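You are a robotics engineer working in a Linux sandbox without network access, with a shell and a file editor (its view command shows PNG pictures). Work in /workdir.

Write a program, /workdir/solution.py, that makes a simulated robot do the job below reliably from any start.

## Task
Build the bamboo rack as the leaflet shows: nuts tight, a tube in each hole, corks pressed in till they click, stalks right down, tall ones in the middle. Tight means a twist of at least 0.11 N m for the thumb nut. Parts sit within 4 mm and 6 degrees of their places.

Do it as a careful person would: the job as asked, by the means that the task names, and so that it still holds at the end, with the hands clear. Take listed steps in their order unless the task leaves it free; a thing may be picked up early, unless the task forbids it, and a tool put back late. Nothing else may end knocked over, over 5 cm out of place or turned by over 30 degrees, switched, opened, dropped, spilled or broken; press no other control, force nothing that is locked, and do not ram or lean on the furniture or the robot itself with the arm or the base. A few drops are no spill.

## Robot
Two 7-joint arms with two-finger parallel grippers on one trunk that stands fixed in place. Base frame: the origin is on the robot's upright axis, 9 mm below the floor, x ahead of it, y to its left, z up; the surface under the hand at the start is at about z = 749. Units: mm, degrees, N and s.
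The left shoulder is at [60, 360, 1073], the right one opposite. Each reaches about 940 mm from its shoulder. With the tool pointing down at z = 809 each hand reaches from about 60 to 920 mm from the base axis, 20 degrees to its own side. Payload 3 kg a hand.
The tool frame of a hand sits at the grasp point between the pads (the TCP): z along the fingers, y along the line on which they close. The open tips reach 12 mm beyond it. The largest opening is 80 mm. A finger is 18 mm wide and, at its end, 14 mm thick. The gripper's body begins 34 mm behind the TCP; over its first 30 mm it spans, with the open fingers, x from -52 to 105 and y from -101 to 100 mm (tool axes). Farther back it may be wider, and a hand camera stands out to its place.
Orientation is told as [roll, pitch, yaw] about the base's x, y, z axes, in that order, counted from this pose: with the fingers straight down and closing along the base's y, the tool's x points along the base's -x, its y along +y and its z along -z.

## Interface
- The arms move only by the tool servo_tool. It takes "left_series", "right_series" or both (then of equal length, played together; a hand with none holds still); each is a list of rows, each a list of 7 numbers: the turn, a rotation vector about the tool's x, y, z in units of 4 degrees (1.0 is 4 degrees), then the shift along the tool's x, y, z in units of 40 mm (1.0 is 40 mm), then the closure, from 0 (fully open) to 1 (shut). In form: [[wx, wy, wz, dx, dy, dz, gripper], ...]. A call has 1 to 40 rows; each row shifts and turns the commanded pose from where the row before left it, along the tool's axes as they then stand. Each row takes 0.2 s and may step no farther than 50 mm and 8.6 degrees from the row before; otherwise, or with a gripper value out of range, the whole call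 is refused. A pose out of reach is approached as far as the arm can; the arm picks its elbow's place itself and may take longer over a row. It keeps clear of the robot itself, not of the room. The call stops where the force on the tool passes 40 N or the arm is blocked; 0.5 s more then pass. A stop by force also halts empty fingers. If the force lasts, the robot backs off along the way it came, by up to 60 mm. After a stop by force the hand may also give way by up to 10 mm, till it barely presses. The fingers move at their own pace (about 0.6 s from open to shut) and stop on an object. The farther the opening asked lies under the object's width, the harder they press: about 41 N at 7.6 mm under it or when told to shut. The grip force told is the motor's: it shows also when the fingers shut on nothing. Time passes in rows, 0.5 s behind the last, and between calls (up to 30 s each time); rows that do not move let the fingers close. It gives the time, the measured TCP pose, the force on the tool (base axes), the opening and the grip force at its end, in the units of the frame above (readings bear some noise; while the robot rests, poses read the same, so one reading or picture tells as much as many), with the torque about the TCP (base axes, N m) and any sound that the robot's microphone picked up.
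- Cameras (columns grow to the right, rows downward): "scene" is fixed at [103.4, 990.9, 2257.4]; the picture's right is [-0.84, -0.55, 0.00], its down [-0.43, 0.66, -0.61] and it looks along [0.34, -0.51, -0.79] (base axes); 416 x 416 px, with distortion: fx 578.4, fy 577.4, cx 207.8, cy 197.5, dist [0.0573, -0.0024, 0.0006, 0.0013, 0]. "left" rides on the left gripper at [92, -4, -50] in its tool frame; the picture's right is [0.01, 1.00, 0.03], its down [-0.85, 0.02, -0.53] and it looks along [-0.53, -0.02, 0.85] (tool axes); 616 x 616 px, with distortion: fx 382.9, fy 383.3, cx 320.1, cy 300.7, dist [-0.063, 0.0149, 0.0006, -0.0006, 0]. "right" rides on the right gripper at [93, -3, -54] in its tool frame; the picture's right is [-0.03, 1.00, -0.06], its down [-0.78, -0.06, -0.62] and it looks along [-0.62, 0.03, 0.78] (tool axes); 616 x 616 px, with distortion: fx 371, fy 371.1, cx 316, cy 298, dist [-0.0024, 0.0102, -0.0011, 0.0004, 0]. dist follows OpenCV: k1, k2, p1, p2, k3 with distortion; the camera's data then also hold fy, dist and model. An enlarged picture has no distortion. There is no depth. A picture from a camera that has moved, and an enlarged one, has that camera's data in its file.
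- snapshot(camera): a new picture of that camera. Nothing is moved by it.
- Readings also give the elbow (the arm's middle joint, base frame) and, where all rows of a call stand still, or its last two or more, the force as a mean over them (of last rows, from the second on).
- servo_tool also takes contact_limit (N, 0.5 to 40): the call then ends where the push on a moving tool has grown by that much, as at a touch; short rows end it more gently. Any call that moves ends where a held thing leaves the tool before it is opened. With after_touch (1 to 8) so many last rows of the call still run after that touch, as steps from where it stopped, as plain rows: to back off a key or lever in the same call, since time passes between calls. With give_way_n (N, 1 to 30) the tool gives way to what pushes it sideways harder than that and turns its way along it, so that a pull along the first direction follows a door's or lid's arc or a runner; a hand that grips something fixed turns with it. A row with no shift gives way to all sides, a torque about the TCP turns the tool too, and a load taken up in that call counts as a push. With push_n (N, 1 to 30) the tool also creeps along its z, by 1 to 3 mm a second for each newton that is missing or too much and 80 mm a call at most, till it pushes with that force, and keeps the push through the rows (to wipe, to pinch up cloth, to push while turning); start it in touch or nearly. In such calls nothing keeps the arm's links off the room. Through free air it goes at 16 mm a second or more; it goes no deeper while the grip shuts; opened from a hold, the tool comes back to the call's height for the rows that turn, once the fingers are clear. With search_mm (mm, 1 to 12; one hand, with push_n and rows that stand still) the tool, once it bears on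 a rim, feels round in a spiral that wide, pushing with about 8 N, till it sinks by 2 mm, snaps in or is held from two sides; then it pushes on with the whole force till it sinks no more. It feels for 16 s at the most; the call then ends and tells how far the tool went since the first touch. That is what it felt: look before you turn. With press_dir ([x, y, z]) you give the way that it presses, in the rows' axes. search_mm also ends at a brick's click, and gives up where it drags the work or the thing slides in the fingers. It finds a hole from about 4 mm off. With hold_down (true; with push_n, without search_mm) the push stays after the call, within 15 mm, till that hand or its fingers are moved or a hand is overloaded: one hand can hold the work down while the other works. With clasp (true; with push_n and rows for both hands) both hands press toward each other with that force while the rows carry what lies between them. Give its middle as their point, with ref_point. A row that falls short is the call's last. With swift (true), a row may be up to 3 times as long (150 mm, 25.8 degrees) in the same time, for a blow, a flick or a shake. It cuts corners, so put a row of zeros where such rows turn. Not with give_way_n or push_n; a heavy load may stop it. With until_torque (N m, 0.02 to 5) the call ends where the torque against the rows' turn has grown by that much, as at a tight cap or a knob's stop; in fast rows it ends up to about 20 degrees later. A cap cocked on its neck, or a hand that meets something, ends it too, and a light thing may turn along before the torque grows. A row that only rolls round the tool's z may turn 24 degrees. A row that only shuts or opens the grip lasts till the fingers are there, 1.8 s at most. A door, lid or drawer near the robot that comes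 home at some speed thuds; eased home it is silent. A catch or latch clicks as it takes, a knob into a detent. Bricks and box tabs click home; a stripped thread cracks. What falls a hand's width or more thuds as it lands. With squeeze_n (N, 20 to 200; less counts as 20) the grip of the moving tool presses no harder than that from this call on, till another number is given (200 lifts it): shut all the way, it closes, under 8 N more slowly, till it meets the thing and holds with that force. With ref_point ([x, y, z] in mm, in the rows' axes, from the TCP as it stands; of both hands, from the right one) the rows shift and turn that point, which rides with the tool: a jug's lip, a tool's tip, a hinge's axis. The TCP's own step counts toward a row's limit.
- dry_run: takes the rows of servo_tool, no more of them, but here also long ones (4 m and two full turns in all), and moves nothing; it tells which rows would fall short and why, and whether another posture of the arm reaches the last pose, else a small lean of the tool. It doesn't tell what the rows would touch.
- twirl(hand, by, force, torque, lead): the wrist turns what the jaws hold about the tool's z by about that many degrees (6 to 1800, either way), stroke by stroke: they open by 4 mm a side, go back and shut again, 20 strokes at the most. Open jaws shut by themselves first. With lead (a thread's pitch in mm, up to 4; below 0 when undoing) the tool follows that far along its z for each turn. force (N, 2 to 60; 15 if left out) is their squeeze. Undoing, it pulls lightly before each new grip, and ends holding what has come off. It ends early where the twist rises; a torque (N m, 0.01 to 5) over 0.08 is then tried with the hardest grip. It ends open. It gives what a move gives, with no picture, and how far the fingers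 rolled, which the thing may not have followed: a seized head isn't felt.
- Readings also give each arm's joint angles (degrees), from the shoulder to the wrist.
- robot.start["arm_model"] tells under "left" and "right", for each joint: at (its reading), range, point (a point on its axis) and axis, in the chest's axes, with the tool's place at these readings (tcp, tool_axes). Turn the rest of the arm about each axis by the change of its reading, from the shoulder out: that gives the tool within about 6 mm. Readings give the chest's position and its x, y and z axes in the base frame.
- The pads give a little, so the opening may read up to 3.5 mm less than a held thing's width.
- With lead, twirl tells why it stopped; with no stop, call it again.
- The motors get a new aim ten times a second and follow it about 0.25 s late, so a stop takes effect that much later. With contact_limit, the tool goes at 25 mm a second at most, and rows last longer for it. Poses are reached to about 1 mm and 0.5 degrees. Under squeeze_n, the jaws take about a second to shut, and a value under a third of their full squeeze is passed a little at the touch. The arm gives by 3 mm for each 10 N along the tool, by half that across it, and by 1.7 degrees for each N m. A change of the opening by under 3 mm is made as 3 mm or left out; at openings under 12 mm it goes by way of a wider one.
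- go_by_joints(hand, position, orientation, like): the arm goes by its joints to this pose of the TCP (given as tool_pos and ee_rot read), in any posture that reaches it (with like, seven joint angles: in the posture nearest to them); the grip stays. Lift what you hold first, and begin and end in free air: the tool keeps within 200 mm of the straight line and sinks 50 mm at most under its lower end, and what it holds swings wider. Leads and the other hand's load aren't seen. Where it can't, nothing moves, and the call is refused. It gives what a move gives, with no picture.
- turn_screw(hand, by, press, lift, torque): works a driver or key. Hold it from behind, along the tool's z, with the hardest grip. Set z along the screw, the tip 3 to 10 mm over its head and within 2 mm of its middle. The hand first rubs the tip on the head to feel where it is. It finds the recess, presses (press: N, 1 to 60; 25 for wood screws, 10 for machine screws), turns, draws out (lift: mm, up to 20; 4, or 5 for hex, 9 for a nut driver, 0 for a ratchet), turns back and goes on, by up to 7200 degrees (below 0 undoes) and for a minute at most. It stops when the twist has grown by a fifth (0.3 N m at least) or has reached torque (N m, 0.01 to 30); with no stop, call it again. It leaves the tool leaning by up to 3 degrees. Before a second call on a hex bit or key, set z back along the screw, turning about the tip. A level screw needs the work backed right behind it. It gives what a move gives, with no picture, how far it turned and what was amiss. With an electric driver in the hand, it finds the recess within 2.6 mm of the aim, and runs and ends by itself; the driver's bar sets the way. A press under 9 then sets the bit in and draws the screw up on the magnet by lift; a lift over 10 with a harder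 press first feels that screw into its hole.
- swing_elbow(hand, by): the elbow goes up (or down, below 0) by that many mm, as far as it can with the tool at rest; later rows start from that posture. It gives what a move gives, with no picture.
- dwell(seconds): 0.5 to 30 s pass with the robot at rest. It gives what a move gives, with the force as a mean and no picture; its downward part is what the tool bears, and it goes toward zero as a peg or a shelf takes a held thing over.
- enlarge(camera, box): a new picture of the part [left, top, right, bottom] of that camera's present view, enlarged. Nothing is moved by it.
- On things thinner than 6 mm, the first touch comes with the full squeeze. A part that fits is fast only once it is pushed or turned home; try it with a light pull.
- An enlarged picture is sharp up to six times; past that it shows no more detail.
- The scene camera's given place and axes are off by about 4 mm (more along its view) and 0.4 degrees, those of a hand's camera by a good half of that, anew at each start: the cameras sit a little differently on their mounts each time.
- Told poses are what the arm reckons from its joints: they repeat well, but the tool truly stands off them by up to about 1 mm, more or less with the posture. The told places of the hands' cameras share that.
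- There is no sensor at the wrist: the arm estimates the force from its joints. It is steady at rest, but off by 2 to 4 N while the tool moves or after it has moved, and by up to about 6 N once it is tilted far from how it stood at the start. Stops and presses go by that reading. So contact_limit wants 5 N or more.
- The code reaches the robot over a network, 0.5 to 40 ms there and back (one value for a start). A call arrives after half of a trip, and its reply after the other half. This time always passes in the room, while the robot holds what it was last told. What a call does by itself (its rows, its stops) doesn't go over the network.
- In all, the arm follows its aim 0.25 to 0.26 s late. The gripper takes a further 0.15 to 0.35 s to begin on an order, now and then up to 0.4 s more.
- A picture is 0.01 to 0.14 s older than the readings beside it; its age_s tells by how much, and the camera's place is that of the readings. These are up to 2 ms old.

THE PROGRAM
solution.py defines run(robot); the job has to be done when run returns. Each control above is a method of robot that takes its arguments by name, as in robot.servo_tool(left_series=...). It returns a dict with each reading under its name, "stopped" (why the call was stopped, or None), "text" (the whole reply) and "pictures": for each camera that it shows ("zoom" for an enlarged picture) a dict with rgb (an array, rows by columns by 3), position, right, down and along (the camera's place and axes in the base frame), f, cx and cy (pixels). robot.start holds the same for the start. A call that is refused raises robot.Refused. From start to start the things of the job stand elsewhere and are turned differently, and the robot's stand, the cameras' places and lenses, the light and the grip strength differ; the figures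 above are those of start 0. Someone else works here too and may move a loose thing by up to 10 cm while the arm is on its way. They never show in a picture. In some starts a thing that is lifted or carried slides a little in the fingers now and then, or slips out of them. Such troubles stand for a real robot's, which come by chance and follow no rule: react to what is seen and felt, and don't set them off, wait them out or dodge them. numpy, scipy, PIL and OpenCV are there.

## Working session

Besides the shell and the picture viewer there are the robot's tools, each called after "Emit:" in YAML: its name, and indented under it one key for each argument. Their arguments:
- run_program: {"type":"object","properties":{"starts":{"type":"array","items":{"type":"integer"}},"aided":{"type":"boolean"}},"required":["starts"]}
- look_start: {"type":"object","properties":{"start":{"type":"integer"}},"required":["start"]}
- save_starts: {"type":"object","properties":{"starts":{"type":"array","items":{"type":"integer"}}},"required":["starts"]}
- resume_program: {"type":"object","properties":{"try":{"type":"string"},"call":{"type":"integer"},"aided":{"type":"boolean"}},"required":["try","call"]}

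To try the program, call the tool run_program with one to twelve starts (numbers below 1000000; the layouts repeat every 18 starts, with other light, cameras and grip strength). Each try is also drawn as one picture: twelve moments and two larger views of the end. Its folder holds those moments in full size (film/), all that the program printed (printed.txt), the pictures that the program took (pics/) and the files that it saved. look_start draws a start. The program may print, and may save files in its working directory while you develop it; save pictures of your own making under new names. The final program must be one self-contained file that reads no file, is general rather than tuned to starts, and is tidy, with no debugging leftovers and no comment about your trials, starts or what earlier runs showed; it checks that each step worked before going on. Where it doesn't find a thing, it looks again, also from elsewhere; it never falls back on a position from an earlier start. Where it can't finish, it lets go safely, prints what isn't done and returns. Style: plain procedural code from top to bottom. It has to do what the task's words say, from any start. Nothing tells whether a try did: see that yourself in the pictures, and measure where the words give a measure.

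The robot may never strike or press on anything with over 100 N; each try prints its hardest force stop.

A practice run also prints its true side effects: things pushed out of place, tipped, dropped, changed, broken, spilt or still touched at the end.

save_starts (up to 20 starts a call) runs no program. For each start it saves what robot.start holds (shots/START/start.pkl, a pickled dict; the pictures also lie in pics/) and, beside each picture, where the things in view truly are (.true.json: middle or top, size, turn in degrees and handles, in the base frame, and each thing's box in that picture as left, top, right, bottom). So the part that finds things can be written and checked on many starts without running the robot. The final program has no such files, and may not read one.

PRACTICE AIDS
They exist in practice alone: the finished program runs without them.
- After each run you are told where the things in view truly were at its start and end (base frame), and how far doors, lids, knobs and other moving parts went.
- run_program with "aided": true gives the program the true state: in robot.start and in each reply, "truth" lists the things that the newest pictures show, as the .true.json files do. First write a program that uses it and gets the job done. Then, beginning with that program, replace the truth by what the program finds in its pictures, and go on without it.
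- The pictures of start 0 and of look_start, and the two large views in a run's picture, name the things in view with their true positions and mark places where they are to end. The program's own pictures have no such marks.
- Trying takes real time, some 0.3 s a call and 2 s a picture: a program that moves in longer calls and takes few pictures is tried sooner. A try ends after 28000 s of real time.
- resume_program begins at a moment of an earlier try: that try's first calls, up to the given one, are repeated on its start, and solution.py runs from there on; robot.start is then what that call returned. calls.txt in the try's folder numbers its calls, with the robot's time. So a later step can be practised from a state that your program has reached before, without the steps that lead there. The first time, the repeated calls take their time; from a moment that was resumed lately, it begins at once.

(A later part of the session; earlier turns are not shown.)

```bash
cd /workdir/dev/src; cat 70_moves.py
```

```text
# ---------------------------------------------------------------- moving and looking

def rest_pose(hand):
    """Where a hand waits: aside, or over its half of the table if it holds something."""
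    if load_of(hand):
        return drawn_in(hand, pose_of([680, now.base.pose[1, 3] + 340 * SIDE[hand], now.table + 370], tool_axes()))
    return pose_of([380, SIDE[hand] * 520, 1150], tool_axes())


def passes(hand, way):
    """Whether a way keeps clear of the other arm."""
    other = OTHER[hand]
    bodies = arm_bodies(other, tool(other), joints(other)) + ([with_leaves(held_part())] if load_of(other) else [])
    margin = clearance(*arm_skin(hand, tool(hand), joints(hand), 80, load_of(hand)), bodies, 45) - 8
    return all(clearance(*arm_skin(hand, pose, angles, 80, load_of(hand)), bodies, margin) >= margin for pose, angles in way)


def retire(hand):
    if miss(hand, rest_pose(hand)) > 20:
        travel(hand, rest_pose(hand))


def straighten(hand, pose, posture):
    """Puts an arm that has drifted out of its posture back into it, high over a pose."""
    height = np.array([now.table + 380])
    follow(hand, [ladder(hand, tool(hand), joints(hand), height)[0][0]])
    high, posture = ladder(hand, pose, posture, height)[0]
    orientation = Rotation.from_matrix(high[:3, :3] @ tool_axes()).as_euler("xyz", degrees=True).tolist()
    with suppress(now.robot.Refused):
        call("go_by_joints", hand=hand, position=high[:3, 3].tolist(), orientation=orientation, like=posture.tolist())
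    now.aim[hand] = tool(hand)


def travel(hand, goal, width=None, make_room=True):
    """Takes a hand through free air to a pose; the other arm makes room first."""
    over, down = route(hand, goal, max(opening(hand), width or 0))
    if make_room and not passes(hand, over + down):
        travel(OTHER[hand], rest_pose(OTHER[hand]), make_room=False)
    follow(hand, [pose for pose, _ in over], rest=0)
    check_hold(hand)
    if miss(hand, over[-1][0]) > 15 or abs(joints(hand) - over[-1][1]).max() > 45:
        note("drifted", miss(hand, over[-1][0]), joints(hand), over[-1][1])
        straighten(hand, *over[-1])
        down = sum(route(hand, goal, max(opening(hand), width or 0)), [])
    follow(hand, [pose for pose, _ in down], width, rest=max(1, 4 - len(down)))
    check_hold(hand)
    if miss(hand, goal) > 5:
        raise Setback("the arm fell short")


def check_hold(hand):
    """Raises a setback if what the hand held has left it."""
    if load_of(hand) and opening(hand) < now.held.width - 5:
        kind, now.held, now.unsure = now.held.kind, None, True
        raise Setback(f"the {kind} slipped out")


def look(hand, point=None, radius=0):
    """A view from a hand's camera; with a point, enlarged to that many mm around it."""
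    hands = [gripper(tool(h), opening(h)) for h in HANDS]
    if point is None:
        return make_view(now.robot.snapshot(camera=hand)["pictures"][hand], hand, hands)
    lens = camera_at(hand, tool(hand))
    half = np.clip(radius / pixel_size(lens, point), lens.size / 12, lens.size / 2 - 1)
    middle = np.clip(project(lens, point), half, lens.size - half)
    box = np.r_[middle - half, middle + half].astype(int).tolist()
    return make_view(now.robot.enlarge(camera=hand, box=box)["pictures"]["zoom"], hand, hands)


def camera_at(hand, pose):
    return placed(now.lens[hand], pose @ now.camera[hand] @ now.camera_error[hand])


def look_from(hand, point, azimuth, elevation, distance):
    pose = drawn_in(hand, view_pose(hand, np.array(point, float), azimuth, elevation, distance))
    travel(hand, shifted(pose, UP * max(0, now.table + 290 - pose[2, 3])), 80)
    return look(hand)


def find_base():
    """Looks over the table until the base shows; gives its rough place and the views taken."""
    views = []
    for aside, hand in product((0, 250, -250), HANDS):
        aim = np.array([710, 80 + aside + 60 * SIDE[hand], now.table])
        views.append(look_from(hand, aim, -35 * SIDE[hand], 55, 520))
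        found = [board for view in views[-2:] for board in find_boards("base", [view], aim, (250, 400), [now.table], True)]
        if hand == HANDS[-1] and found and best_of(found)[0].score > 0.6:
            return best_of(found)[0], views
    raise Setback("the base is nowhere to be seen")


def mat_middle(hand):
    return np.array([740, now.middle + 290 * SIDE[hand], now.table])


def overview():
    """Views of the table from many sides, taken by the free hands."""
    views = []
    for hand in HANDS[::-1]:
        if not load_of(hand):
            retire(OTHER[hand])
            views += [look_from(hand, mat_middle(hand) + SIDE[hand] * aside * Y_AXIS, SIDE[hand] * azimuth, elevation, distance)
                      for aside, azimuth, elevation, distance in SURVEY]
    return views


def survey():
    """Looks at the whole table, calibrates the cameras on it and finds everything."""
    now.base, views = find_base()
    now.middle = now.base.pose[1, 3]
    views += overview()
    points = calibrate(views)
    now.scale = now.base.scale
    base, shifts = thing("base", now.base.pose), grid(span(24, 2), span(24, 2), span(30, 2))
    base = placed(base, shifted(base.pose, shifts[scores([base], views, shifts, spacing=8.0).argmax()]))
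    now.base = refined(base, views, 4, (0, 0, 3), spacing=4.0, resize=True)
    if now.base.score < 0.5:
        raise Setback("the base is not where it seemed to be")
    now.table = now.base.pose[2, 3]
    centre, reach = np.array([780, now.base.pose[1, 3], now.table]), (300, 640)
    now.parts = [rail for rail in find_boards("rail", views, centre, reach, [now.table + 17.5], True)[:1] if rail.score > 0.6]
    now.scale = now.parts[0].scale if now.parts else now.scale
    now.base = refined(thing("base", now.base.pose), views, 1, (0, 0, 1), spacing=4.0)
    now.table_edge = find_table_edge(views, now.base.pose[:3, 3])
    now.scenery = find_leaflet(points, views)
    for holder, hand in (("tube holder", "left"), ("stalk holder", "right")):
        mat = find_mat(holder, views, mat_middle(hand))
        now.scenery += mat
        now.rests += [thing("rests", body.pose) for body in mat[:holder == "tube holder"]]
    for kind in ("short stalk", "tube", "cork", "sleeve", "nut"):
        find_missing(kind, views, centre, reach)
    note("survey", now.scale, now.table, [(body.kind, body.pose, body.score) for body in all_but()])
    show("survey", views[3:7:3] + views[9:13:3], all_but())


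def missing(kind):
    """How many parts of a kind are unaccounted for; both kinds of stalk count together."""
    kinds = STEM if kind in STEM else (kind,)
    known = [part.kind for part in now.parts] + [name for name, _, _ in now.mounted]
    return sum(step[0] in kinds for step in STEPS) - sum(name in kinds for name in known)


def find_missing(kind, views, centre, reach):
    if missing(kind) > 0 and kind == "rail":
        heights = now.table + np.array([17.5, 0, 8, 22, 13])
        now.parts += [rail for rail in find_boards(kind, views, centre, reach, heights)[:1] if rail.score > 0.55]
    elif missing(kind) > 0:
        now.parts += (find_long if kind in HOLDER else find_small)(kind, views, centre, reach, all_but(), missing(kind))


def sighted(body, views, others=None, reach=8.0):
    """A resting body, found again near where it was."""
    others, middle = others or all_but(body), pose_of(middle_of(body))
    shifts = grid(span(reach, 0.7), span(reach, 0.7), [0])
    yaws = span(4, 1.0) if body.kind in ("base", "rail") or tilt(body.pose) > 20 else [0]
    turned = [placed(body, middle @ pose_of(0, turn(UP, yaw)) @ inverse(middle) @ body.pose) for yaw in yaws]
    match = np.array([scores([one], views, shifts, others, 3.0) for one in turned]) - 0.002 * np.linalg.norm(shifts, axis=1)
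    yaw, shift = np.unravel_index(match.argmax(), match.shape)
    body = placed(body, shifted(turned[yaw].pose, shifts[shift]))
    body = fit([[body]], [(middle, (2, 2, 0.3), (0, 0, 2))], views, (1.5, 0.8, 0.5, 0.3), others)[0][0]
    body.score = scores([body], views, others=others)[0]
    return body


def find_rack(views):
    """Finds the rack again, also if it has been moved."""
    base = sighted(now.base, views)
    if base.score < 0.5:
        kind, height = ("rail", RAIL_FOOT) if ("rail", 0, RAIL_FOOT) in now.mounted else ("base", 0)
        for board in find_boards(kind, views, now.base.pose[:3, 3], (250, 250), [now.table + height * now.scale])[:1]:
            yaw = heading(board.pose[:3, 0] * np.sign(board.pose[:3, 0] @ now.base.pose[:3, 0]))
            now.base = thing("base", pose_of([*board.pose[:2, 3], now.table], turn(UP, yaw))) if board.score > 0.35 else now.base
        base = sighted(now.base, views)
    note("rack", base.score, base.pose)
    if base.score < 0.4:
        raise Setback("the rack is nowhere to be seen")
    now.base = base


def seen_at(step, views):
    """The part of a step as the views show it in its place or above that, with how far it rises above it."""
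    others = [now.base] + [body for other, body in zip(now.mounted, rack()[1:]) if other != step]
    depth = ENTRY[step[0]] - step[2]
    part = thing(step[0], entry_of(step) @ on_base(0, -depth))
    shifts = grid(span(3, 0.75), span(3, 0.75), np.r_[np.arange(-2, 9, 0.5), np.arange(9, depth + 2)])
    match = scores([part], views, shifts, others) - np.minimum(0.003 * np.linalg.norm(shifts, axis=1), 0.05)
    seen = placed(part, shifted(part.pose, shifts[match.argmax()]))
    seen = refined(seen, views, 1, 1, others, reaches=(1.2, 0.8, 0.5, 0.3))
    seen.rise = seen.pose[2, 3] - part.pose[2, 3] if seen.score > 0.35 else np.inf
    note("in place", step, seen.score, difference(part.pose, seen.pose) * [1, 1, 1, 57, 57, 57])
    show("check", views[:3], [seen] + others)
    return seen


def judge(step, views):
    """Counts the part of a step as mounted, or as loose if it is stuck above its place; tells whether it shows at all."""
    seen = seen_at(step, views)
    if seen.rise < 3 + PROUD.get(step[0], 0) and tilt(seen.pose) < (1 if step[0] == "rail" else 5):
        now.mounted[step] = inverse(now.base.pose) @ entry_of(step) @ on_base(0, step[2] - ENTRY[step[0]])
        now.unfastened = step if step[0] == "nut" or (step[0] == "cork" and not now.clicked) else None
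    elif seen.rise < np.inf:
        now.parts.append(seen)
    return seen.rise < np.inf


def take_stock():
    """Looks at the table anew and brings what is known of the rack and the loose parts up to date."""
    views = overview()
    find_rack(views)
    if not now.held:
        now.parts = [seen for seen in [sighted(part, views, reach=3.0) for part in now.parts] if seen.score > 0.42]
        for seat in open_seats():
            if missing(seat.kind) > 0:
                judge(seat.step, views)
        for kind in ("rail", "short stalk", "tube", "cork", "sleeve", "nut"):
            find_missing(kind, views, np.array([740, now.middle, now.table]), (340, 640))
    note("stock", [(body.kind, body.pose, body.score) for body in now.parts])
    show("stock", views[1::3], all_but())
    now.unsure = False


def watch(hand, spots, work, eye):
    """Puts a hand where its camera sees some spots from another side than an eye does.

    The other hand is to work there in the given poses.
    """
    other, point = OTHER[hand], spots.mean(0)
    worker = [body for pose, angles in zip(work, solve(other, np.array(work), joints(other))[0])
              for body in arm_bodies(other, pose, angles)]
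    marks = np.vstack([spots - 10 * UP, spots + 8 * UP])
    opaque = [body for body in obstacles() if body.kind in (*STEM, "cork") and distance_to(body, spots).min() > 5]
    poses = [tool(hand)] + [view_pose(hand, point, *place) for place in product(range(0, 360, 15), (20, 32), (340, 420, 520))]
    angles, costs = postures(hand, poses)
    for k in np.flatnonzero(np.isfinite(costs)):
        lens = camera_at(hand, poses[k])
        toward = point - lens.pose[:3, 3]
        unseen = abs(project(lens, marks) / lens.size - 0.5).max(1) > 0.42
        unseen |= hidden(marks, lens.pose[:3, 3], opaque + [worker[0], gripper(poses[k], 80)])
        costs[k] += (24 * unseen.mean() + 10 * (unit(toward * [1, 1, 0]) @ unit(point - eye)) ** 2
                     + np.linalg.norm(toward) / 150 + (k > 0) * (1.5 + abs(angles[k] - joints(hand)).max() / 100))
    for k in np.argsort(costs)[:np.isfinite(costs).sum()]:
        skin = arm_skin(hand, poses[k], angles[k], 80)
        if clearance(*skin, obstacles(), 30) >= 30 and clearance(*skin, worker, 55) >= 55:
            if k == 0 or passes(hand, sum(route(hand, poses[k], 80), [])):
                note("watch", hand, k, costs[k], poses[k])
                return travel(hand, poses[k], 80) if k else None
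    retire(hand)
```

```bash
cd /workdir/dev/src; cat 80_steps.py; cat ../debug.py
```

```text
# ---------------------------------------------------------------- the job

def lower(hand, goal, limit):
    """Lowers the tool to a pose, slowly at first and at last, until it is there or meets something."""
    depth = max(tool(hand)[2, 3] - goal[2, 3], 0)
    heights = np.unique(np.clip(np.r_[0:6:2, 6:depth - 12:5, depth - np.arange(2, 13, 2)], 0, depth))
    return follow(hand, [shifted(goal, UP * height) for height in heights[::-1]], contact_limit=limit)


def pick_up(plan):
    """Looks at the part once more from close by, takes it and lifts it clear."""
    hand, part = plan.hand, plan.pick.body
    travel(hand, backed(plan.pick.pose, APPROACH), plan.pick.width)
    view = look(hand)
    seen, now.unsure = sighted(part, [view]), True
    note("sighted", part.kind, seen.score, difference(part.pose, seen.pose))
    show("pick", [view], [seen])
    if seen.score < 0.4:
        raise Setback(f"the {part.kind} is not where it was")
    grasp = seen.pose @ inverse(part.pose) @ plan.pick.pose
    follow(hand, [backed(grasp, 35)], pace=15, rest=0)
    if not follow(hand, [backed(grasp, way) for way in (6, 4, 2, 0)], pace=5, contact_limit=8):
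        note("touched", miss(hand, grasp))
        if miss(hand, grasp) > 4:
            raise Setback(f"something is in the way of the {part.kind}")
        follow(hand, [shifted(grasp, UP)], pace=5)
    set_jaws(hand, 0, squeeze_n=20 if part.kind in STEM else 200)
    if not -4.5 < opening(hand) - plan.grip.width < 2:
        set_jaws(hand, plan.pick.width)
        raise Setback(f"the jaws missed the {part.kind}")
    now.held = Record(hand=hand, kind=part.kind, width=opening(hand), tries=0, pose=inverse(tool(hand)) @ grasp @ inverse(plan.grip.pose))
    now.held.pose[1, 3] = inverse(plan.grip.pose)[1, 3]
    now.parts, now.unsure = [other for other in now.parts if other is not part], False
    if part.kind != "base":
        follow(hand, [shifted(tool(hand), UP * way) for way in (5, 15, 30, 48)])
        check_hold(hand)


def release(hand, width):
    set_jaws(hand, width)
    now.held = None
    follow(hand, [backed(tool(hand), APPROACH)], pace=20)


def slide_base(plan):
    """Pinches the base between a hole and its edge and slides it to where the arms reach all of it."""
    pick_up(plan)
    follow(plan.hand, [shifted(plan.put.pose, UP)], pace=12)
    pose = held_part().pose
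    now.base = thing("base", pose_of([*pose[:2, 3], now.table], turn(UP, heading(pose[:3, 0]))))
    release(plan.hand, plan.put.width)
    seen = sighted(now.base, [look(plan.hand)])
    note("slid", seen.score, difference(now.base.pose, seen.pose) * [1, 1, 1, 57, 57, 57])
    now.base, now.unsure = (seen, False) if seen.score > 0.6 else (now.base, True)


def set_down(put):
    hand = now.held.hand
    travel(hand, shifted(put.pose, UP * 25))
    lower(hand, shifted(put.pose, -UP * 0.5), 6)
    now.parts.append(thing(now.held.kind, put.body.pose))
    release(hand, put.width)


def put_aside():
    """Sets the held part down at a free place, as gently as the way it lies in the fingers allows."""
    spots = free_spots(held_part())
    for drop in (0, 4, 8, 16, 32):
        if put := plan_put([placed(spot, shifted(spot.pose, UP * drop)) for spot in spots]):
            now.unsure |= drop > 0
            return set_down(put)
    raise Setback(f"there is no place for the {now.held.kind}")


def search_hold(views):
    """Finds roughly how the held part lies in the fingers and where the rack stands."""
    hand, part, group = tool(now.held.hand), held_part(), rack()
    shifts = grid(span(8, 0.7), [0], span(10, 0.7)) @ hand[:3, :3].T
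    angles = span(0 if part.kind in ("nut", "cork") else 12, 1.5)
    swings = [thing(part.kind, hand @ pose_of(0, turn(Y_AXIS, angle)) @ now.held.pose) for angle in angles]
    match = np.array([scores([body], views, shifts, group) for body in swings])
    match -= 0.004 * (np.linalg.norm(shifts, axis=1) + abs(angles)[:, None])
    swing, shift = np.unravel_index(match.argmax(), match.shape)
    now.held.pose = inverse(hand) @ shifted(swings[swing].pose, shifts[shift])
    shifts = grid(span(6, 0.7), span(6, 0.7), [0])
    now.base = placed(now.base, shifted(now.base.pose, shifts[scores(group, views, shifts, [held_part()]).argmax()]))


def measure_hold(views, step):
    """Fits the held part, the rack and the part that is to take it in to the views, and notes where they are."""
    hand, host = tool(now.held.hand), host_of(step)
    in_fingers = (hand, (1.5, 0.7, 1.5), (0.5, 0.5 if step[0] in PROUD else 2, 0.5))
    on_table = (now.base.pose, (2, 2, 0.7), (0, 0, 0.5))
    (part,), others = fit([[held_part()], rack()], [in_fingers, on_table], views, (1.5, 0.8))
    base, rack_score = others[0], scores(others, views, others=[part])[0]
    taker = others.pop(list(now.mounted).index(host) + 1 if host else 0)
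    loose = taker.kind in ("tube", "cork")
    if loose:
        taker, shifts = placed(taker, base.pose @ on_base(*host[1:])), grid(span(3, 0.5), span(3, 0.5), [0])
        taker.pose = shifted(taker.pose, shifts[scores([taker], views, shifts, [part, *others], 1.5).argmax()])
    play = (entry_of(step), (1, 1, 0.3), (1.0 * loose, 1.0 * loose, 0))
    (part,), (taker,) = fit([[part], [taker]], [in_fingers, play], views, (1.2, 0.8, 0.5, 0.3), others, 1.5)
    part.score = scores([part], views, others=[taker, *others])[0]
    note("measured", part.score, difference(now.held.pose, inverse(hand) @ part.pose) * [1, 1, 1, 57, 57, 57], "rack", rack_score, difference(now.base.pose, base.pose)[[0, 1, 2, 5]] * [1, 1, 1, 57], "host", scores([taker], views, others=[part, *others])[0], (to_world(taker.pose, UP * length_of(taker.kind)) - to_world(base.pose @ on_base(*host[1:]), UP * length_of(taker.kind))) if host else "")
    show("align", views, [part, taker, *others])
    if rack_score < 0.3:
        now.unsure = True
        raise Setback("the rack is not where it was")
    now.held.pose, now.base = inverse(hand) @ part.pose, base if host else taker
    if host:
        now.mounted[host] = inverse(base.pose) @ taker.pose
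    return part.score


def side_views(step, work):
    """Views of the held part over its seat. The free hand looks from two sides if the holding one cannot see the seat."""
    hand, spots, length = now.held.hand, mouths(step), length_of(step[0])
    views = [look(hand)]
    in_the_way = views[0].hands + [with_leaves(held_part())] * (step[0] != "tube")
    shown = look_up(views[0].free, project(views[0], spots)) * ~hidden(spots, views[0].pose[:3, 3], in_the_way)
    for _ in range(1 if shown.all() and now.held.tries == 1 else 2):
        watch(OTHER[hand], spots, [tool(hand), *work], views[-1].pose[:3, 3])
        views += [look(OTHER[hand], spot + UP * length / 8, 42 + length / 6) for spot in spots]
    return views


def line_up(step, work):
    """Brings the held part upright and exactly over its seat; gives the tool's pose at which its foot meets the rack."""
    hand, kind = now.held.hand, step[0]
    for _ in range(3):
        views = side_views(step, work)
        search_hold(views)
        clear = measure_hold(views, step) > 0.27
        part, entry = held_part().pose, entry_of(step)
        if kind == "rail":
            entry = entry @ pose_of(0, turn(UP, 0 if entry[:3, 0] @ part[:3, 0] > 0 else 180))
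        else:
            entry[:3, :3] = turn_onto(part[:3, 2], UP) @ part[:3, :3]
        error, goal = difference(part, entry), entry @ inverse(now.held.pose)
        note("error", error * [1, 1, 1, 57, 57, 57])
        near = clear and np.hypot(*error[:2]) < 5 and np.degrees(np.linalg.norm(error[3:])) < 2.5
        follow(hand, [shifted(goal, UP * HOVER / (1 + near))], pace=10)
        check_hold(hand)
        if near:
            return goal
    raise Setback(f"the {kind} would not line up")


def wiggle(hand, reach):
    """Presses a part that has caught on a rim lightly down and circles it, wider and wider, to let it slip in."""
    start = tool(hand)
    spiral = [reach * min(1, angle / 720) * turn(UP, angle)[:, 0] for angle in range(0, 1000, 45)]
    follow(hand, [shifted(start, aside - 1.7 * UP) for aside in (*spiral, 0)], pace=10, rest=0)


def mount(put):
    """Takes the held part to its seat, lowers it in, wiggling it where it catches, and sees that it is there."""
    hand, step = now.held.hand, put.body.step
    kind, depth = step[0], entry_of(step)[2, 3] - put.body.pose[2, 3]
    now.held.tries += 1
    travel(hand, shifted(put.pose, UP * (depth + HOVER)))
    home, now.clicked = shifted(line_up(step, [put.pose, backed(put.pose, APPROACH)]), -UP * depth), False
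    for reach in (*WIGGLES.get(kind, (1.2, 2.0)), None):
        lower(hand, shifted(home, -UP * 1.2), 9)
        short = tool(hand)[2, 3] - home[2, 3]
        note("inserted", difference(home, tool(hand)))
        if short < 2.7 or opening(hand) < now.held.width - 5 or (kind in GRIP_HEIGHTS and short < 20 and not reach):
            break
        if not reach or (kind in STEM and short > depth - 6):
            follow(hand, [shifted(home, UP * (depth + HOVER))], pace=6)
            raise Setback(f"the {kind} would not go in")
        wiggle(hand, reach)
    if kind == "cork":
        click_in(hand)
    release(hand, put.width)
    now.unsure = not judge(step, close_ups(hand, step))


def close_ups(hand, step):
    """Views of a step's place from the hand over it and from the watching one."""
    kind, middle = step[0], middle_of(thing(step[0], now.base.pose @ on_base(*step[1:])))
    return [look(hand), look(OTHER[hand], middle, 150 if kind == "rail" else 35 + length_of(kind) / 2)]


def proud(hand, step):
    return seen_at(step, close_ups(hand, step)).rise


def click_in(hand):
    """Presses on a cork harder and harder until it clicks, or until the fingers slide down it."""
    start = tool(hand)
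    for force in (14, 21, 30):
        if not now.clicked and miss(hand, start) < 5:
            follow(hand, [shifted(start, -UP * (4 + force / 3))], pace=0.8, contact_limit=force)


def go_over(step, height, width):
    """Brings the handier arm's tool, pointing down, over a mounted part; gives the hand and its pose that high above the part's foot."""
    part = thing(step[0], now.base.pose @ now.mounted[step] @ on_base(0, PROUD[step[0]]))
    part, grip = placed(part, pose_of(part.pose[:3, 3])), Record(pose=pose_of(UP * height, tool_axes()), width=width)
    around = [body for body in obstacles() if np.linalg.norm(body.pose[:3, 3] - part.pose[:3, 3]) > 10]
    ways = [(easiest(stance, around), hand) for hand in HANDS for stance in stances(hand, part, [grip])]
    best, hand = min(ways, key=lambda way: way[0].cost + np.linalg.norm((tool(way[1]) - part.pose)[:3, 3]) / 100, default=(None, None))
    if not best or np.isinf(best.cost):
        raise Setback(f"the {step[0]} is out of reach")
    travel(hand, backed(best.pose, 22), width and width + 10)
    spins = range(0, 360, 45) if step[0] == "nut" else (0,)
    watch(OTHER[hand], part.pose[None, :3, 3], [best.pose @ pose_of(0, turn(UP, spin)) for spin in spins], camera_at(hand, tool(hand)).pose[:3, 3])
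    seen = sighted(part, [look(hand), look(OTHER[hand], middle_of(part), 45)], around)
    note("over", seen.score, difference(part.pose, seen.pose))
    return hand, shifted(best.pose, (seen.pose - part.pose)[:3, 3] * [1, 1, 0] * (seen.score > 0.4))


def press_cork(step):
    """Presses a cork in with the shut fingertips until it clicks."""
    hand, touch = go_over(step, length_of("cork") + 12, 0)
    lower(hand, backed(touch, -2), 8)
    click_in(hand)
    follow(hand, [backed(touch, 30)], pace=15)
    if not now.clicked and proud(hand, step) > 0.8:
        raise Setback("a cork would not click")


def tighten(step):
    """Screws a nut down its rod until the twist rises, and goes on with a firm grip until the fingers slip."""
    grip = next(way for way in grips("nut") if way.lean == 0)
    hand, grasp = go_over(step, grip.pose[2, 3], grip.width)
    thread, rolled = PROUD["nut"] * now.scale, 0
    for _ in range(4):
        gap = min(proud(hand, step), thread)
        follow(hand, [backed(grasp, gap - thread)], pace=5, contact_limit=9)
        while rolled < 360 * (gap / PITCH + 2):
            reply = call("twirl", hand=hand, by=1800, lead=PITCH, torque=TWIST)
            rolled += reply["fingers rolled"] + 1
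            if reply["stopped"]:
                break
        grasp = pose_of([*tool(hand)[:2, 3], grasp[2, 3]], tool(hand)[:3, :3])
        if proud(hand, step) < 1.5:
            call("twirl", hand=hand, by=float(np.clip(360 * (gap / PITCH + 1) - rolled, 100, 450)), force=25)
            return follow(hand, [backed(tool(hand), 30)], pace=15)
        call("twirl", hand=hand, by=-120)
        set_jaws(hand, grip.width + 10)
        rolled = 0
    raise Setback("a nut would not go down")


def advance():
    """Does the next thing that the job needs."""
    seats = open_seats()
    checkpoint([seat.step for seat in seats])
    if not now.scenery:
        survey()
    elif now.unsure:
        take_stock()
    elif now.unfastened in now.mounted:
        (tighten if now.unfastened[0] == "nut" else press_cork)(now.unfastened)
        now.unfastened = None
    elif now.held:
        put = now.held.tries < 4 and plan_put(seats)
        mount(put) if put else put_aside()
    elif not now.mounted and (plan := plan_base()):
        slide_base(plan)
    else:
        now.unsure = True
        plan = plan_step(seats)
        now.unsure = False
        note("plan", plan.pick.body.kind, plan.hand, "lean", plan.grip.lean, plan.grip.pose[:3, 3], "pick", plan.pick.pose, plan.pick.width, plan.pick.cost, "put", plan.put.pose, plan.put.width, plan.put.cost, hasattr(plan.put.body, "step"))
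        pick_up(plan)
        (mount if hasattr(plan.put.body, "step") else set_down)(plan.put)


def build():
    setbacks = 0
    while (open_seats() or now.unsure or now.unfastened in now.mounted) and setbacks < 10:
        try:
            advance()
        except (Setback, now.robot.Refused) as setback:
            print("Trying again:", setback)
            note("SETBACK", setback)
            setbacks += 1
    for hand in HANDS:
        retire(hand)


def run(robot):
    start = robot.start
    vars(now).update(robot=robot, read=dict(start), arms=start["arm_model"], closure=dict.fromkeys(HANDS, 0.0),
                     chest=pose_of(start["chest position"], np.transpose(start["chest axes"])), scale=1.0, table=745.0,
                     camera_error=dict.fromkeys(HANDS, np.eye(4)), scenery=[], rests=[], parts=[], mounted={},
                     held=None, unfastened=None, unsure=False, clicked=False)
    now.base = thing("base", pose_of([700, 0, now.table]))
    now.aim = {hand: tool(hand) for hand in HANDS}
    now.lens = {hand: make_view(start["pictures"][hand], hand, []) for hand in HANDS}
    now.camera = {hand: inverse(tool(hand)) @ now.lens[hand].pose for hand in HANDS}
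    build()

# ================= development aids (not part of the final program)
import pickle, time, traceback, os
_LOG = open("log.txt", "w"); _T0 = time.time(); _N = [0, 0]
def _f(v):
    if isinstance(v, np.ndarray) and v.shape == (4, 4):
        e = Rotation.from_matrix(v[:3, :3]).as_matrix()
        return "<%s z%s x%s>" % (_f(v[:3, 3]), _f(np.round(e[:, 2], 2) + 0), int(heading(e[:, 0])))
    if isinstance(v, (list, tuple, np.ndarray)): return "[" + " ".join(_f(x) for x in v) + "]"
    if isinstance(v, (float, np.floating)): return ("%.2f" % v if abs(v) < 10 else "%.1f" % v).rstrip("0").rstrip(".")
    return str(v)
def note(*a):
    _LOG.write("%4d %5.0f #%d " % (time.time() - _T0, getattr(now, "read", {}).get("time_s", 0), _N[0]) + " ".join(_f(x) for x in a) + "\n"); _LOG.flush()
def show(tag, views, bodies):
    ims = []
    for view in views:
        im = view.rgb.copy()
        for b in bodies:
            P, _ = shown_edges(view, [b], max(.5, 6 * pixel_size(view, b.pose[:3, 3])), [o for o in bodies if o is not b])
            for u in project(view, P): cv2.circle(im, (int(u[0] * 8), int(u[1] * 8)), 5, (255, 0, 255), -1, cv2.LINE_AA, 3)
        ims.append(im[::-1, ::-1])
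    _N[1] += 1
    cv2.imwrite("d%03d_%s.jpg" % (_N[1], tag), np.hstack(ims)[..., ::-1]); note("pic", _N[1], tag)
    if KEEP: pickle.dump(dict(scale=now.scale, views=[dict(jpg=cv2.imencode(".jpg", v.rgb, [1, 97, cv2.IMWRITE_JPEG_SAMPLING_FACTOR, cv2.IMWRITE_JPEG_SAMPLING_FACTOR_444])[1], pose=v.pose, f=v.f, centre=v.centre, hand=v.hand, hands=v.hands) for v in views], bodies=bodies, state=_state()), open("d%03d.pkl" % _N[1], "wb"))
def _state():
    s = {k: v for k, v in vars(now).items() if k != "robot"}
    s["read"] = {k: v for k, v in s["read"].items() if k != "pictures"}
    s["lens"] = {h: Record(f=v.f, centre=v.centre, size=v.size, pose=v.pose) for h, v in s["lens"].items()}
    return s
class _Stop(BaseException): pass
def checkpoint(*a):
    note("=====", *a); pickle.dump(_state(), open("state%d.pkl" % _N[0], "wb"))
    if STOP is not None and len(now.mounted) >= STOP: raise _Stop
class _Robot:
    def __init__(s, r): s.r = r; s.start = r.start; s.Refused = r.Refused
    def __getattr__(s, name):
        def f(**k):
            try: r = getattr(s.r, name)(**k)
            except s.r.Refused as e: _N[0] += 1; note("REFUSED", name, e); raise
            _N[0] += 1
            if name not in ("snapshot", "enlarge"):
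                h = k.get("hand") or ("left" if "left_series" in k else "right")
                extra = [l for l in r["text"].split("\n") if l and not l.startswith(("left_", "right_", "chest", "time_s")) and "joints allow" not in l and "stops so far" not in l]
                _LOG.write("     %5.0f #%d . %s %s %s %s -> %s F%s w%s %s\n" % (r.get("time_s", 0), _N[0], name[:5], h[0], len(k.get(h + "_series", [])), _f([(a, b) for a, b in k.items() if "series" not in a and a != "hand"]), _f(r.get(h + "_tool_pos")) + " e" + _f(np.round(r[h + "_tool_pos"] - now.aim[h][:3, 3], 1)), _f(r.get(h + "_contact_force")), r.get(h + "_grip_width"), " | ".join(extra).replace("the force on the tool changed by as much as was asked; the commanded pose now lies on the row's line, as far along as the tool got", "CONTACT")))
            return r
        return f
_run = run
def run(robot):
    try:
        if RESUME:
            vars(now).update(pickle.loads(RESUME[1])); _N[0] = RESUME[0]; now.robot = _Robot(robot); now.read.update(robot.start)
            (EXPERIMENT or build)()
        else: _run(_Robot(robot))
    except _Stop: pass
    except Exception: note(traceback.format_exc()); print("CRASH", traceback.format_exc()[-600:])
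    note("END")
```

```bash
cd /workdir; python3 dev/sm.py 022_start24 | cut -c1-260; python3 dev/sm.py 022_start29 | cut -c1-260; cat dev/sm.py dev/at.sh
```

```text
== 022_start24 [survey 29] s0.92 [slid 0.92 [2.65 #56] 
#56 sleeve L l0 h43 s0.88 [: the held thing left the tool; the commanded pose is now the measured #63] [SETBACK the sleeve slipped out #63] [rack 0.88 <[628.1 #103] p0.09/-1.3 p0.05/-1.9 [stock 17] 
#103 sleeve L l0 h43 s0.85 m0.86/0.87/0.87 i0.7 p0.85/0.1 
#122 sleeve L l90 h40 s0.81 m0.47/0.81/0.81 i0.8 p0.82/0.4 
#144 rail L l0 h7 s0.93 m0.71/0.68/0.75 i0.3 p0.82/0.1 
#168 nut R l0 h14 s0.78 m0.57/0.67/0.73 i0.2 p0.71/5.5 
#189 nut R l0 h14 s0.83 m0.56/0.75/0.82 i5.9 i0.2 p0.57/5.2 
#208 tube L l0 h90 s0.69 m0.59/0.68/0.73 i-0.4 p0.77/-1.3 
#229 tube L l0 h90 s0.64 m0.58/0.68/0.75 i-0.8 p0.77/-1.4 
#250 tube L l-15 h89 s0.65 m0.58/0.60/0.73 i-0.3 p0.67/-1.0 
#271 tube L l30 h89 s0.76 m0.58/0.54/0.59 i-1.2 p0.62/-0.8 
#292 cork R l0 h21 [drifted 2.01 [27.4 #293] s0.91 m0.52/0.54/0.51 i-0.1 <snap #313> p0.79/0.3 
#317 cork R l0 h21 s0.92 m0.43/0.53/0.44 i4.2 i-0.3 <snap #334> <pop #335> p0.80/1.6 
#338 cork R l0 h21 s0.88 m0.46/0.53/0.44 i-0.2 <snap #352> p0.82/-0.0 
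#356 cork R l0 h21 s0.92 m0.40/0.54/0.45 i4.8 i4.5 i3.7 [SETBACK the cork would not go in #374] m0.27/0.50/0.33(slid [0.24, 0.49, -1.38, -0.27, -2.81, -0.04]) m0.29/0.54/0.37 i4.0 i4.1 i4.1 [SETBACK the cork would not go in #396] m0.46/0.48/0.37 i4.1 i3.7 i0.4
#417 short stalk R l60 h124 s0.71 m0.71/0.54/0.78 i1.6 p0.57/-1.9 
#437 tall stalk R l90 h157 s0.69 m0.56/0.48/0.54 i0.2 p0.63/-1.8 
#457 short stalk R l-75 h123 s0.77 m0.48/0.51/0.66 i-0.1 p0.36/-0.9 
#479 tall stalk R l-110 h125 RELAY [drifted 1.05 [16.2 #480] s0.79 
#495 tall stalk L l90 h126 s0.73 m0.52/0.55/0.60 i-0.1 p0.59/-0.8 
END real 1307 sim 1030

== 022_start29 [survey 29] s0.90 [slid 0.86 [-0.24 #57] 
#57 sleeve L l0 h43 s0.88 m0.88/0.86/0.86 i0.7 p0.89/0.3 
#78 sleeve L l-15 h43 s0.85 m0.87/0.90/0.91 i0.6 p0.88/-0.1 
#99 rail L l0 h7 s0.95 m0.89/0.74/0.77 i5.2 i0.7 p0.90/0.5 
#125 nut R l0 h14 s0.70 m0.63/0.66/0.74 i0.3 p0.67/5.9 
#146 nut R l0 h14 s0.78 m0.63/0.79/0.74 i-0.2 p0.73/6.1 
#163 tube L l0 h89 s0.76 [drifted 1.05 [22.2 #171] m0.71/0.76/0.85 i-1.3 p0.70/-1.1 
#186 tube L l0 h89 s0.76 m0.68/0.71/0.80 i-1.1 p0.67/-1.2 
#203 tube L l-15 h89 s0.70 m0.63/0.68/0.73 i0.2 p0.65/-0.8 
#224 tube L l-15 h89 s0.58 m0.68/0.61/0.77 i0.1 p0.64/-1.0 
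#245 cork R l0 h21 [drifted 2.37 [22.2 #246] s0.90 m0.61/0.65/0.70 i4.5 i3.7 i2.9 [SETBACK the cork would not go in #269] m0.65/0.54/0.73(slid [-1.18, 0.41, -0.46, -1.03, -4.62, 0.0]) m0.55/0.54/0.63 i4.4 i4.3 <snap #288> i-9.5 p0.78/0.6 
#292 cork R l0 h21 s0.89 m0.58/0.55/0.51 i1.5 <snap #309> p0.82/0.3 
#313 cork R l0 h21 s0.88 m0.44/0.54/0.58 i4.3 i0.2 <snap #330> p0.80/0.0 
#334 cork R l0 h21 s0.88 m0.54/0.51/0.51 i4.5 i3.5 i0.7 p0.70/1.2 <snap #367> 
#368 short stalk R l75 h122 s0.64 m0.70/0.60/0.77 i1.2 p0.68/-1.2 
#393 tall stalk R l60 h157 s0.65 m0.68/0.53/0.71 i0.3 p0.60/-1.4 
#414 tall stalk R l90 h155 s0.78 <thud #422> [): the held thing left the tool; the commanded pose is now the measure #422] [SETBACK the tall stalk slipped out #422] [rack 0.71 <[665.5 #462] p-0.04/104.2 p0.07/-3.1 [stock 2] 
#462 short stalk R l75 h122 s0.79 m0.69/0.32/0.74 i1.2 p0.62/-1.5 
#484 tall stalk R l110 h123 RELAY s0.77 
#498 tall stalk L l90 h124 s0.78 m0.72/0.50/0.68 i-0.9 p0.60/-1.7 
END real 1260 sim 1001
"""sm.py RUN : one compact line per part"""
import sys,glob,re
for f in sorted(glob.glob(f'/workdir/runs/{sys.argv[1]}*/log.txt')):
    print('\n==',f.split('/')[-2],end=' ')
    for l in open(f):
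        m=re.match(r'\s*(\d+)?\s+(\d+) #(\d+) (.*)',l)
        if not m: print(l.rstrip()[:150]); continue
        n,t=m[3],m[4]; w=t.split(); nums=lambda s:[float(x) for x in re.findall(r'-?\d+\.?\d*',s)]
        if w[0]=='plan': print('\n#%s %s %s%s'%(n,re.sub(r' lean ',' l',t[5:t.index('[')]).replace('left','L').replace('right','R').strip(),'h%d'%nums(t[t.index('['):])[2],'' if w[-1]=='True' else ' RELAY'),end=' ')
        elif w[0]=='sighted': v=nums(t); print('s%.2f'%v[0]+('(%.0f,%.0f)'%(v[1],v[2]) if abs(v[1])+abs(v[2])>3 else ''),end=' ')
        elif w[0]=='measured': v=nums(t); print('m%.2f/%.2f/%.2f'%(v[0],v[7],v[12])+('(slid %s)'%v[1:7] if max(map(abs,v[1:7]))>2.5 else ''),end=' ')
        elif w[0]=='inserted': print('i%.1f'%nums(t)[2],end=' ')
        elif w[0]=='in': v=nums(t); print('p%.2f/%.1f'%(v[2],v[5]),end=' ')
        elif w[0] in('SETBACK','drifted','route','touched','REFUSED','slid','rack'): print('['+(t[:90] if w[0] in ('SETBACK','REFUSED') else ' '.join(w[:3]))+' #'+n+']',end=' ')
        elif w[0]=='stock': print('[stock %d]'%t.count('<'),end=' ')
        elif w[0]=='survey': print('[survey %d]'%t.count('<'),end=' ')
        elif w[0]=='END': print('\nEND real',m[1],'sim',m[2])
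        elif w[0]=='.':
            if 'rolled' in t: print('tw%d'%nums(t[t.index('rolled'):])[0]+('!' if 'stopped' in t else ''),end=' ')
            if 'heard' in t: print('<'+t[t.index('heard')+7:].split('|')[0].strip()+' #'+n+'>',end=' ')
            if 'passed its limit' in t: print('[FORCE %d #%s]'%(nums(t[t.index('passed its'):])[0],n),end=' ')
            elif 'stopped in' in t and 'CONTACT' not in t and 'sank' not in t: print('[%s #%s]'%(t[t.index('stopped in')+28:][:70],n),end=' ')
#!/bin/bash
# at.sh RUN from to [width]
awk -v a=$2 -v b=$3 '{for(i=1;i<=3;i++) if($i ~ /^#/){n=substr($i,2)+0; if(n>=a&&n<=b) print}}' /workdir/runs/$1*/log.txt | grep -vE "=====|stock|survey" | sed -e 's/; the commanded pose is now the measured one//' -e 's/stopped in row/st/' -e 's/ (left hand)//' -e 's/ (right hand)//' -e 's/contact_limit/CL/' -e 's/tool went since the first touch//' -e 's/^[^#]*//' -e 's/\. servo//' | cut -c1-${4:-170}
```

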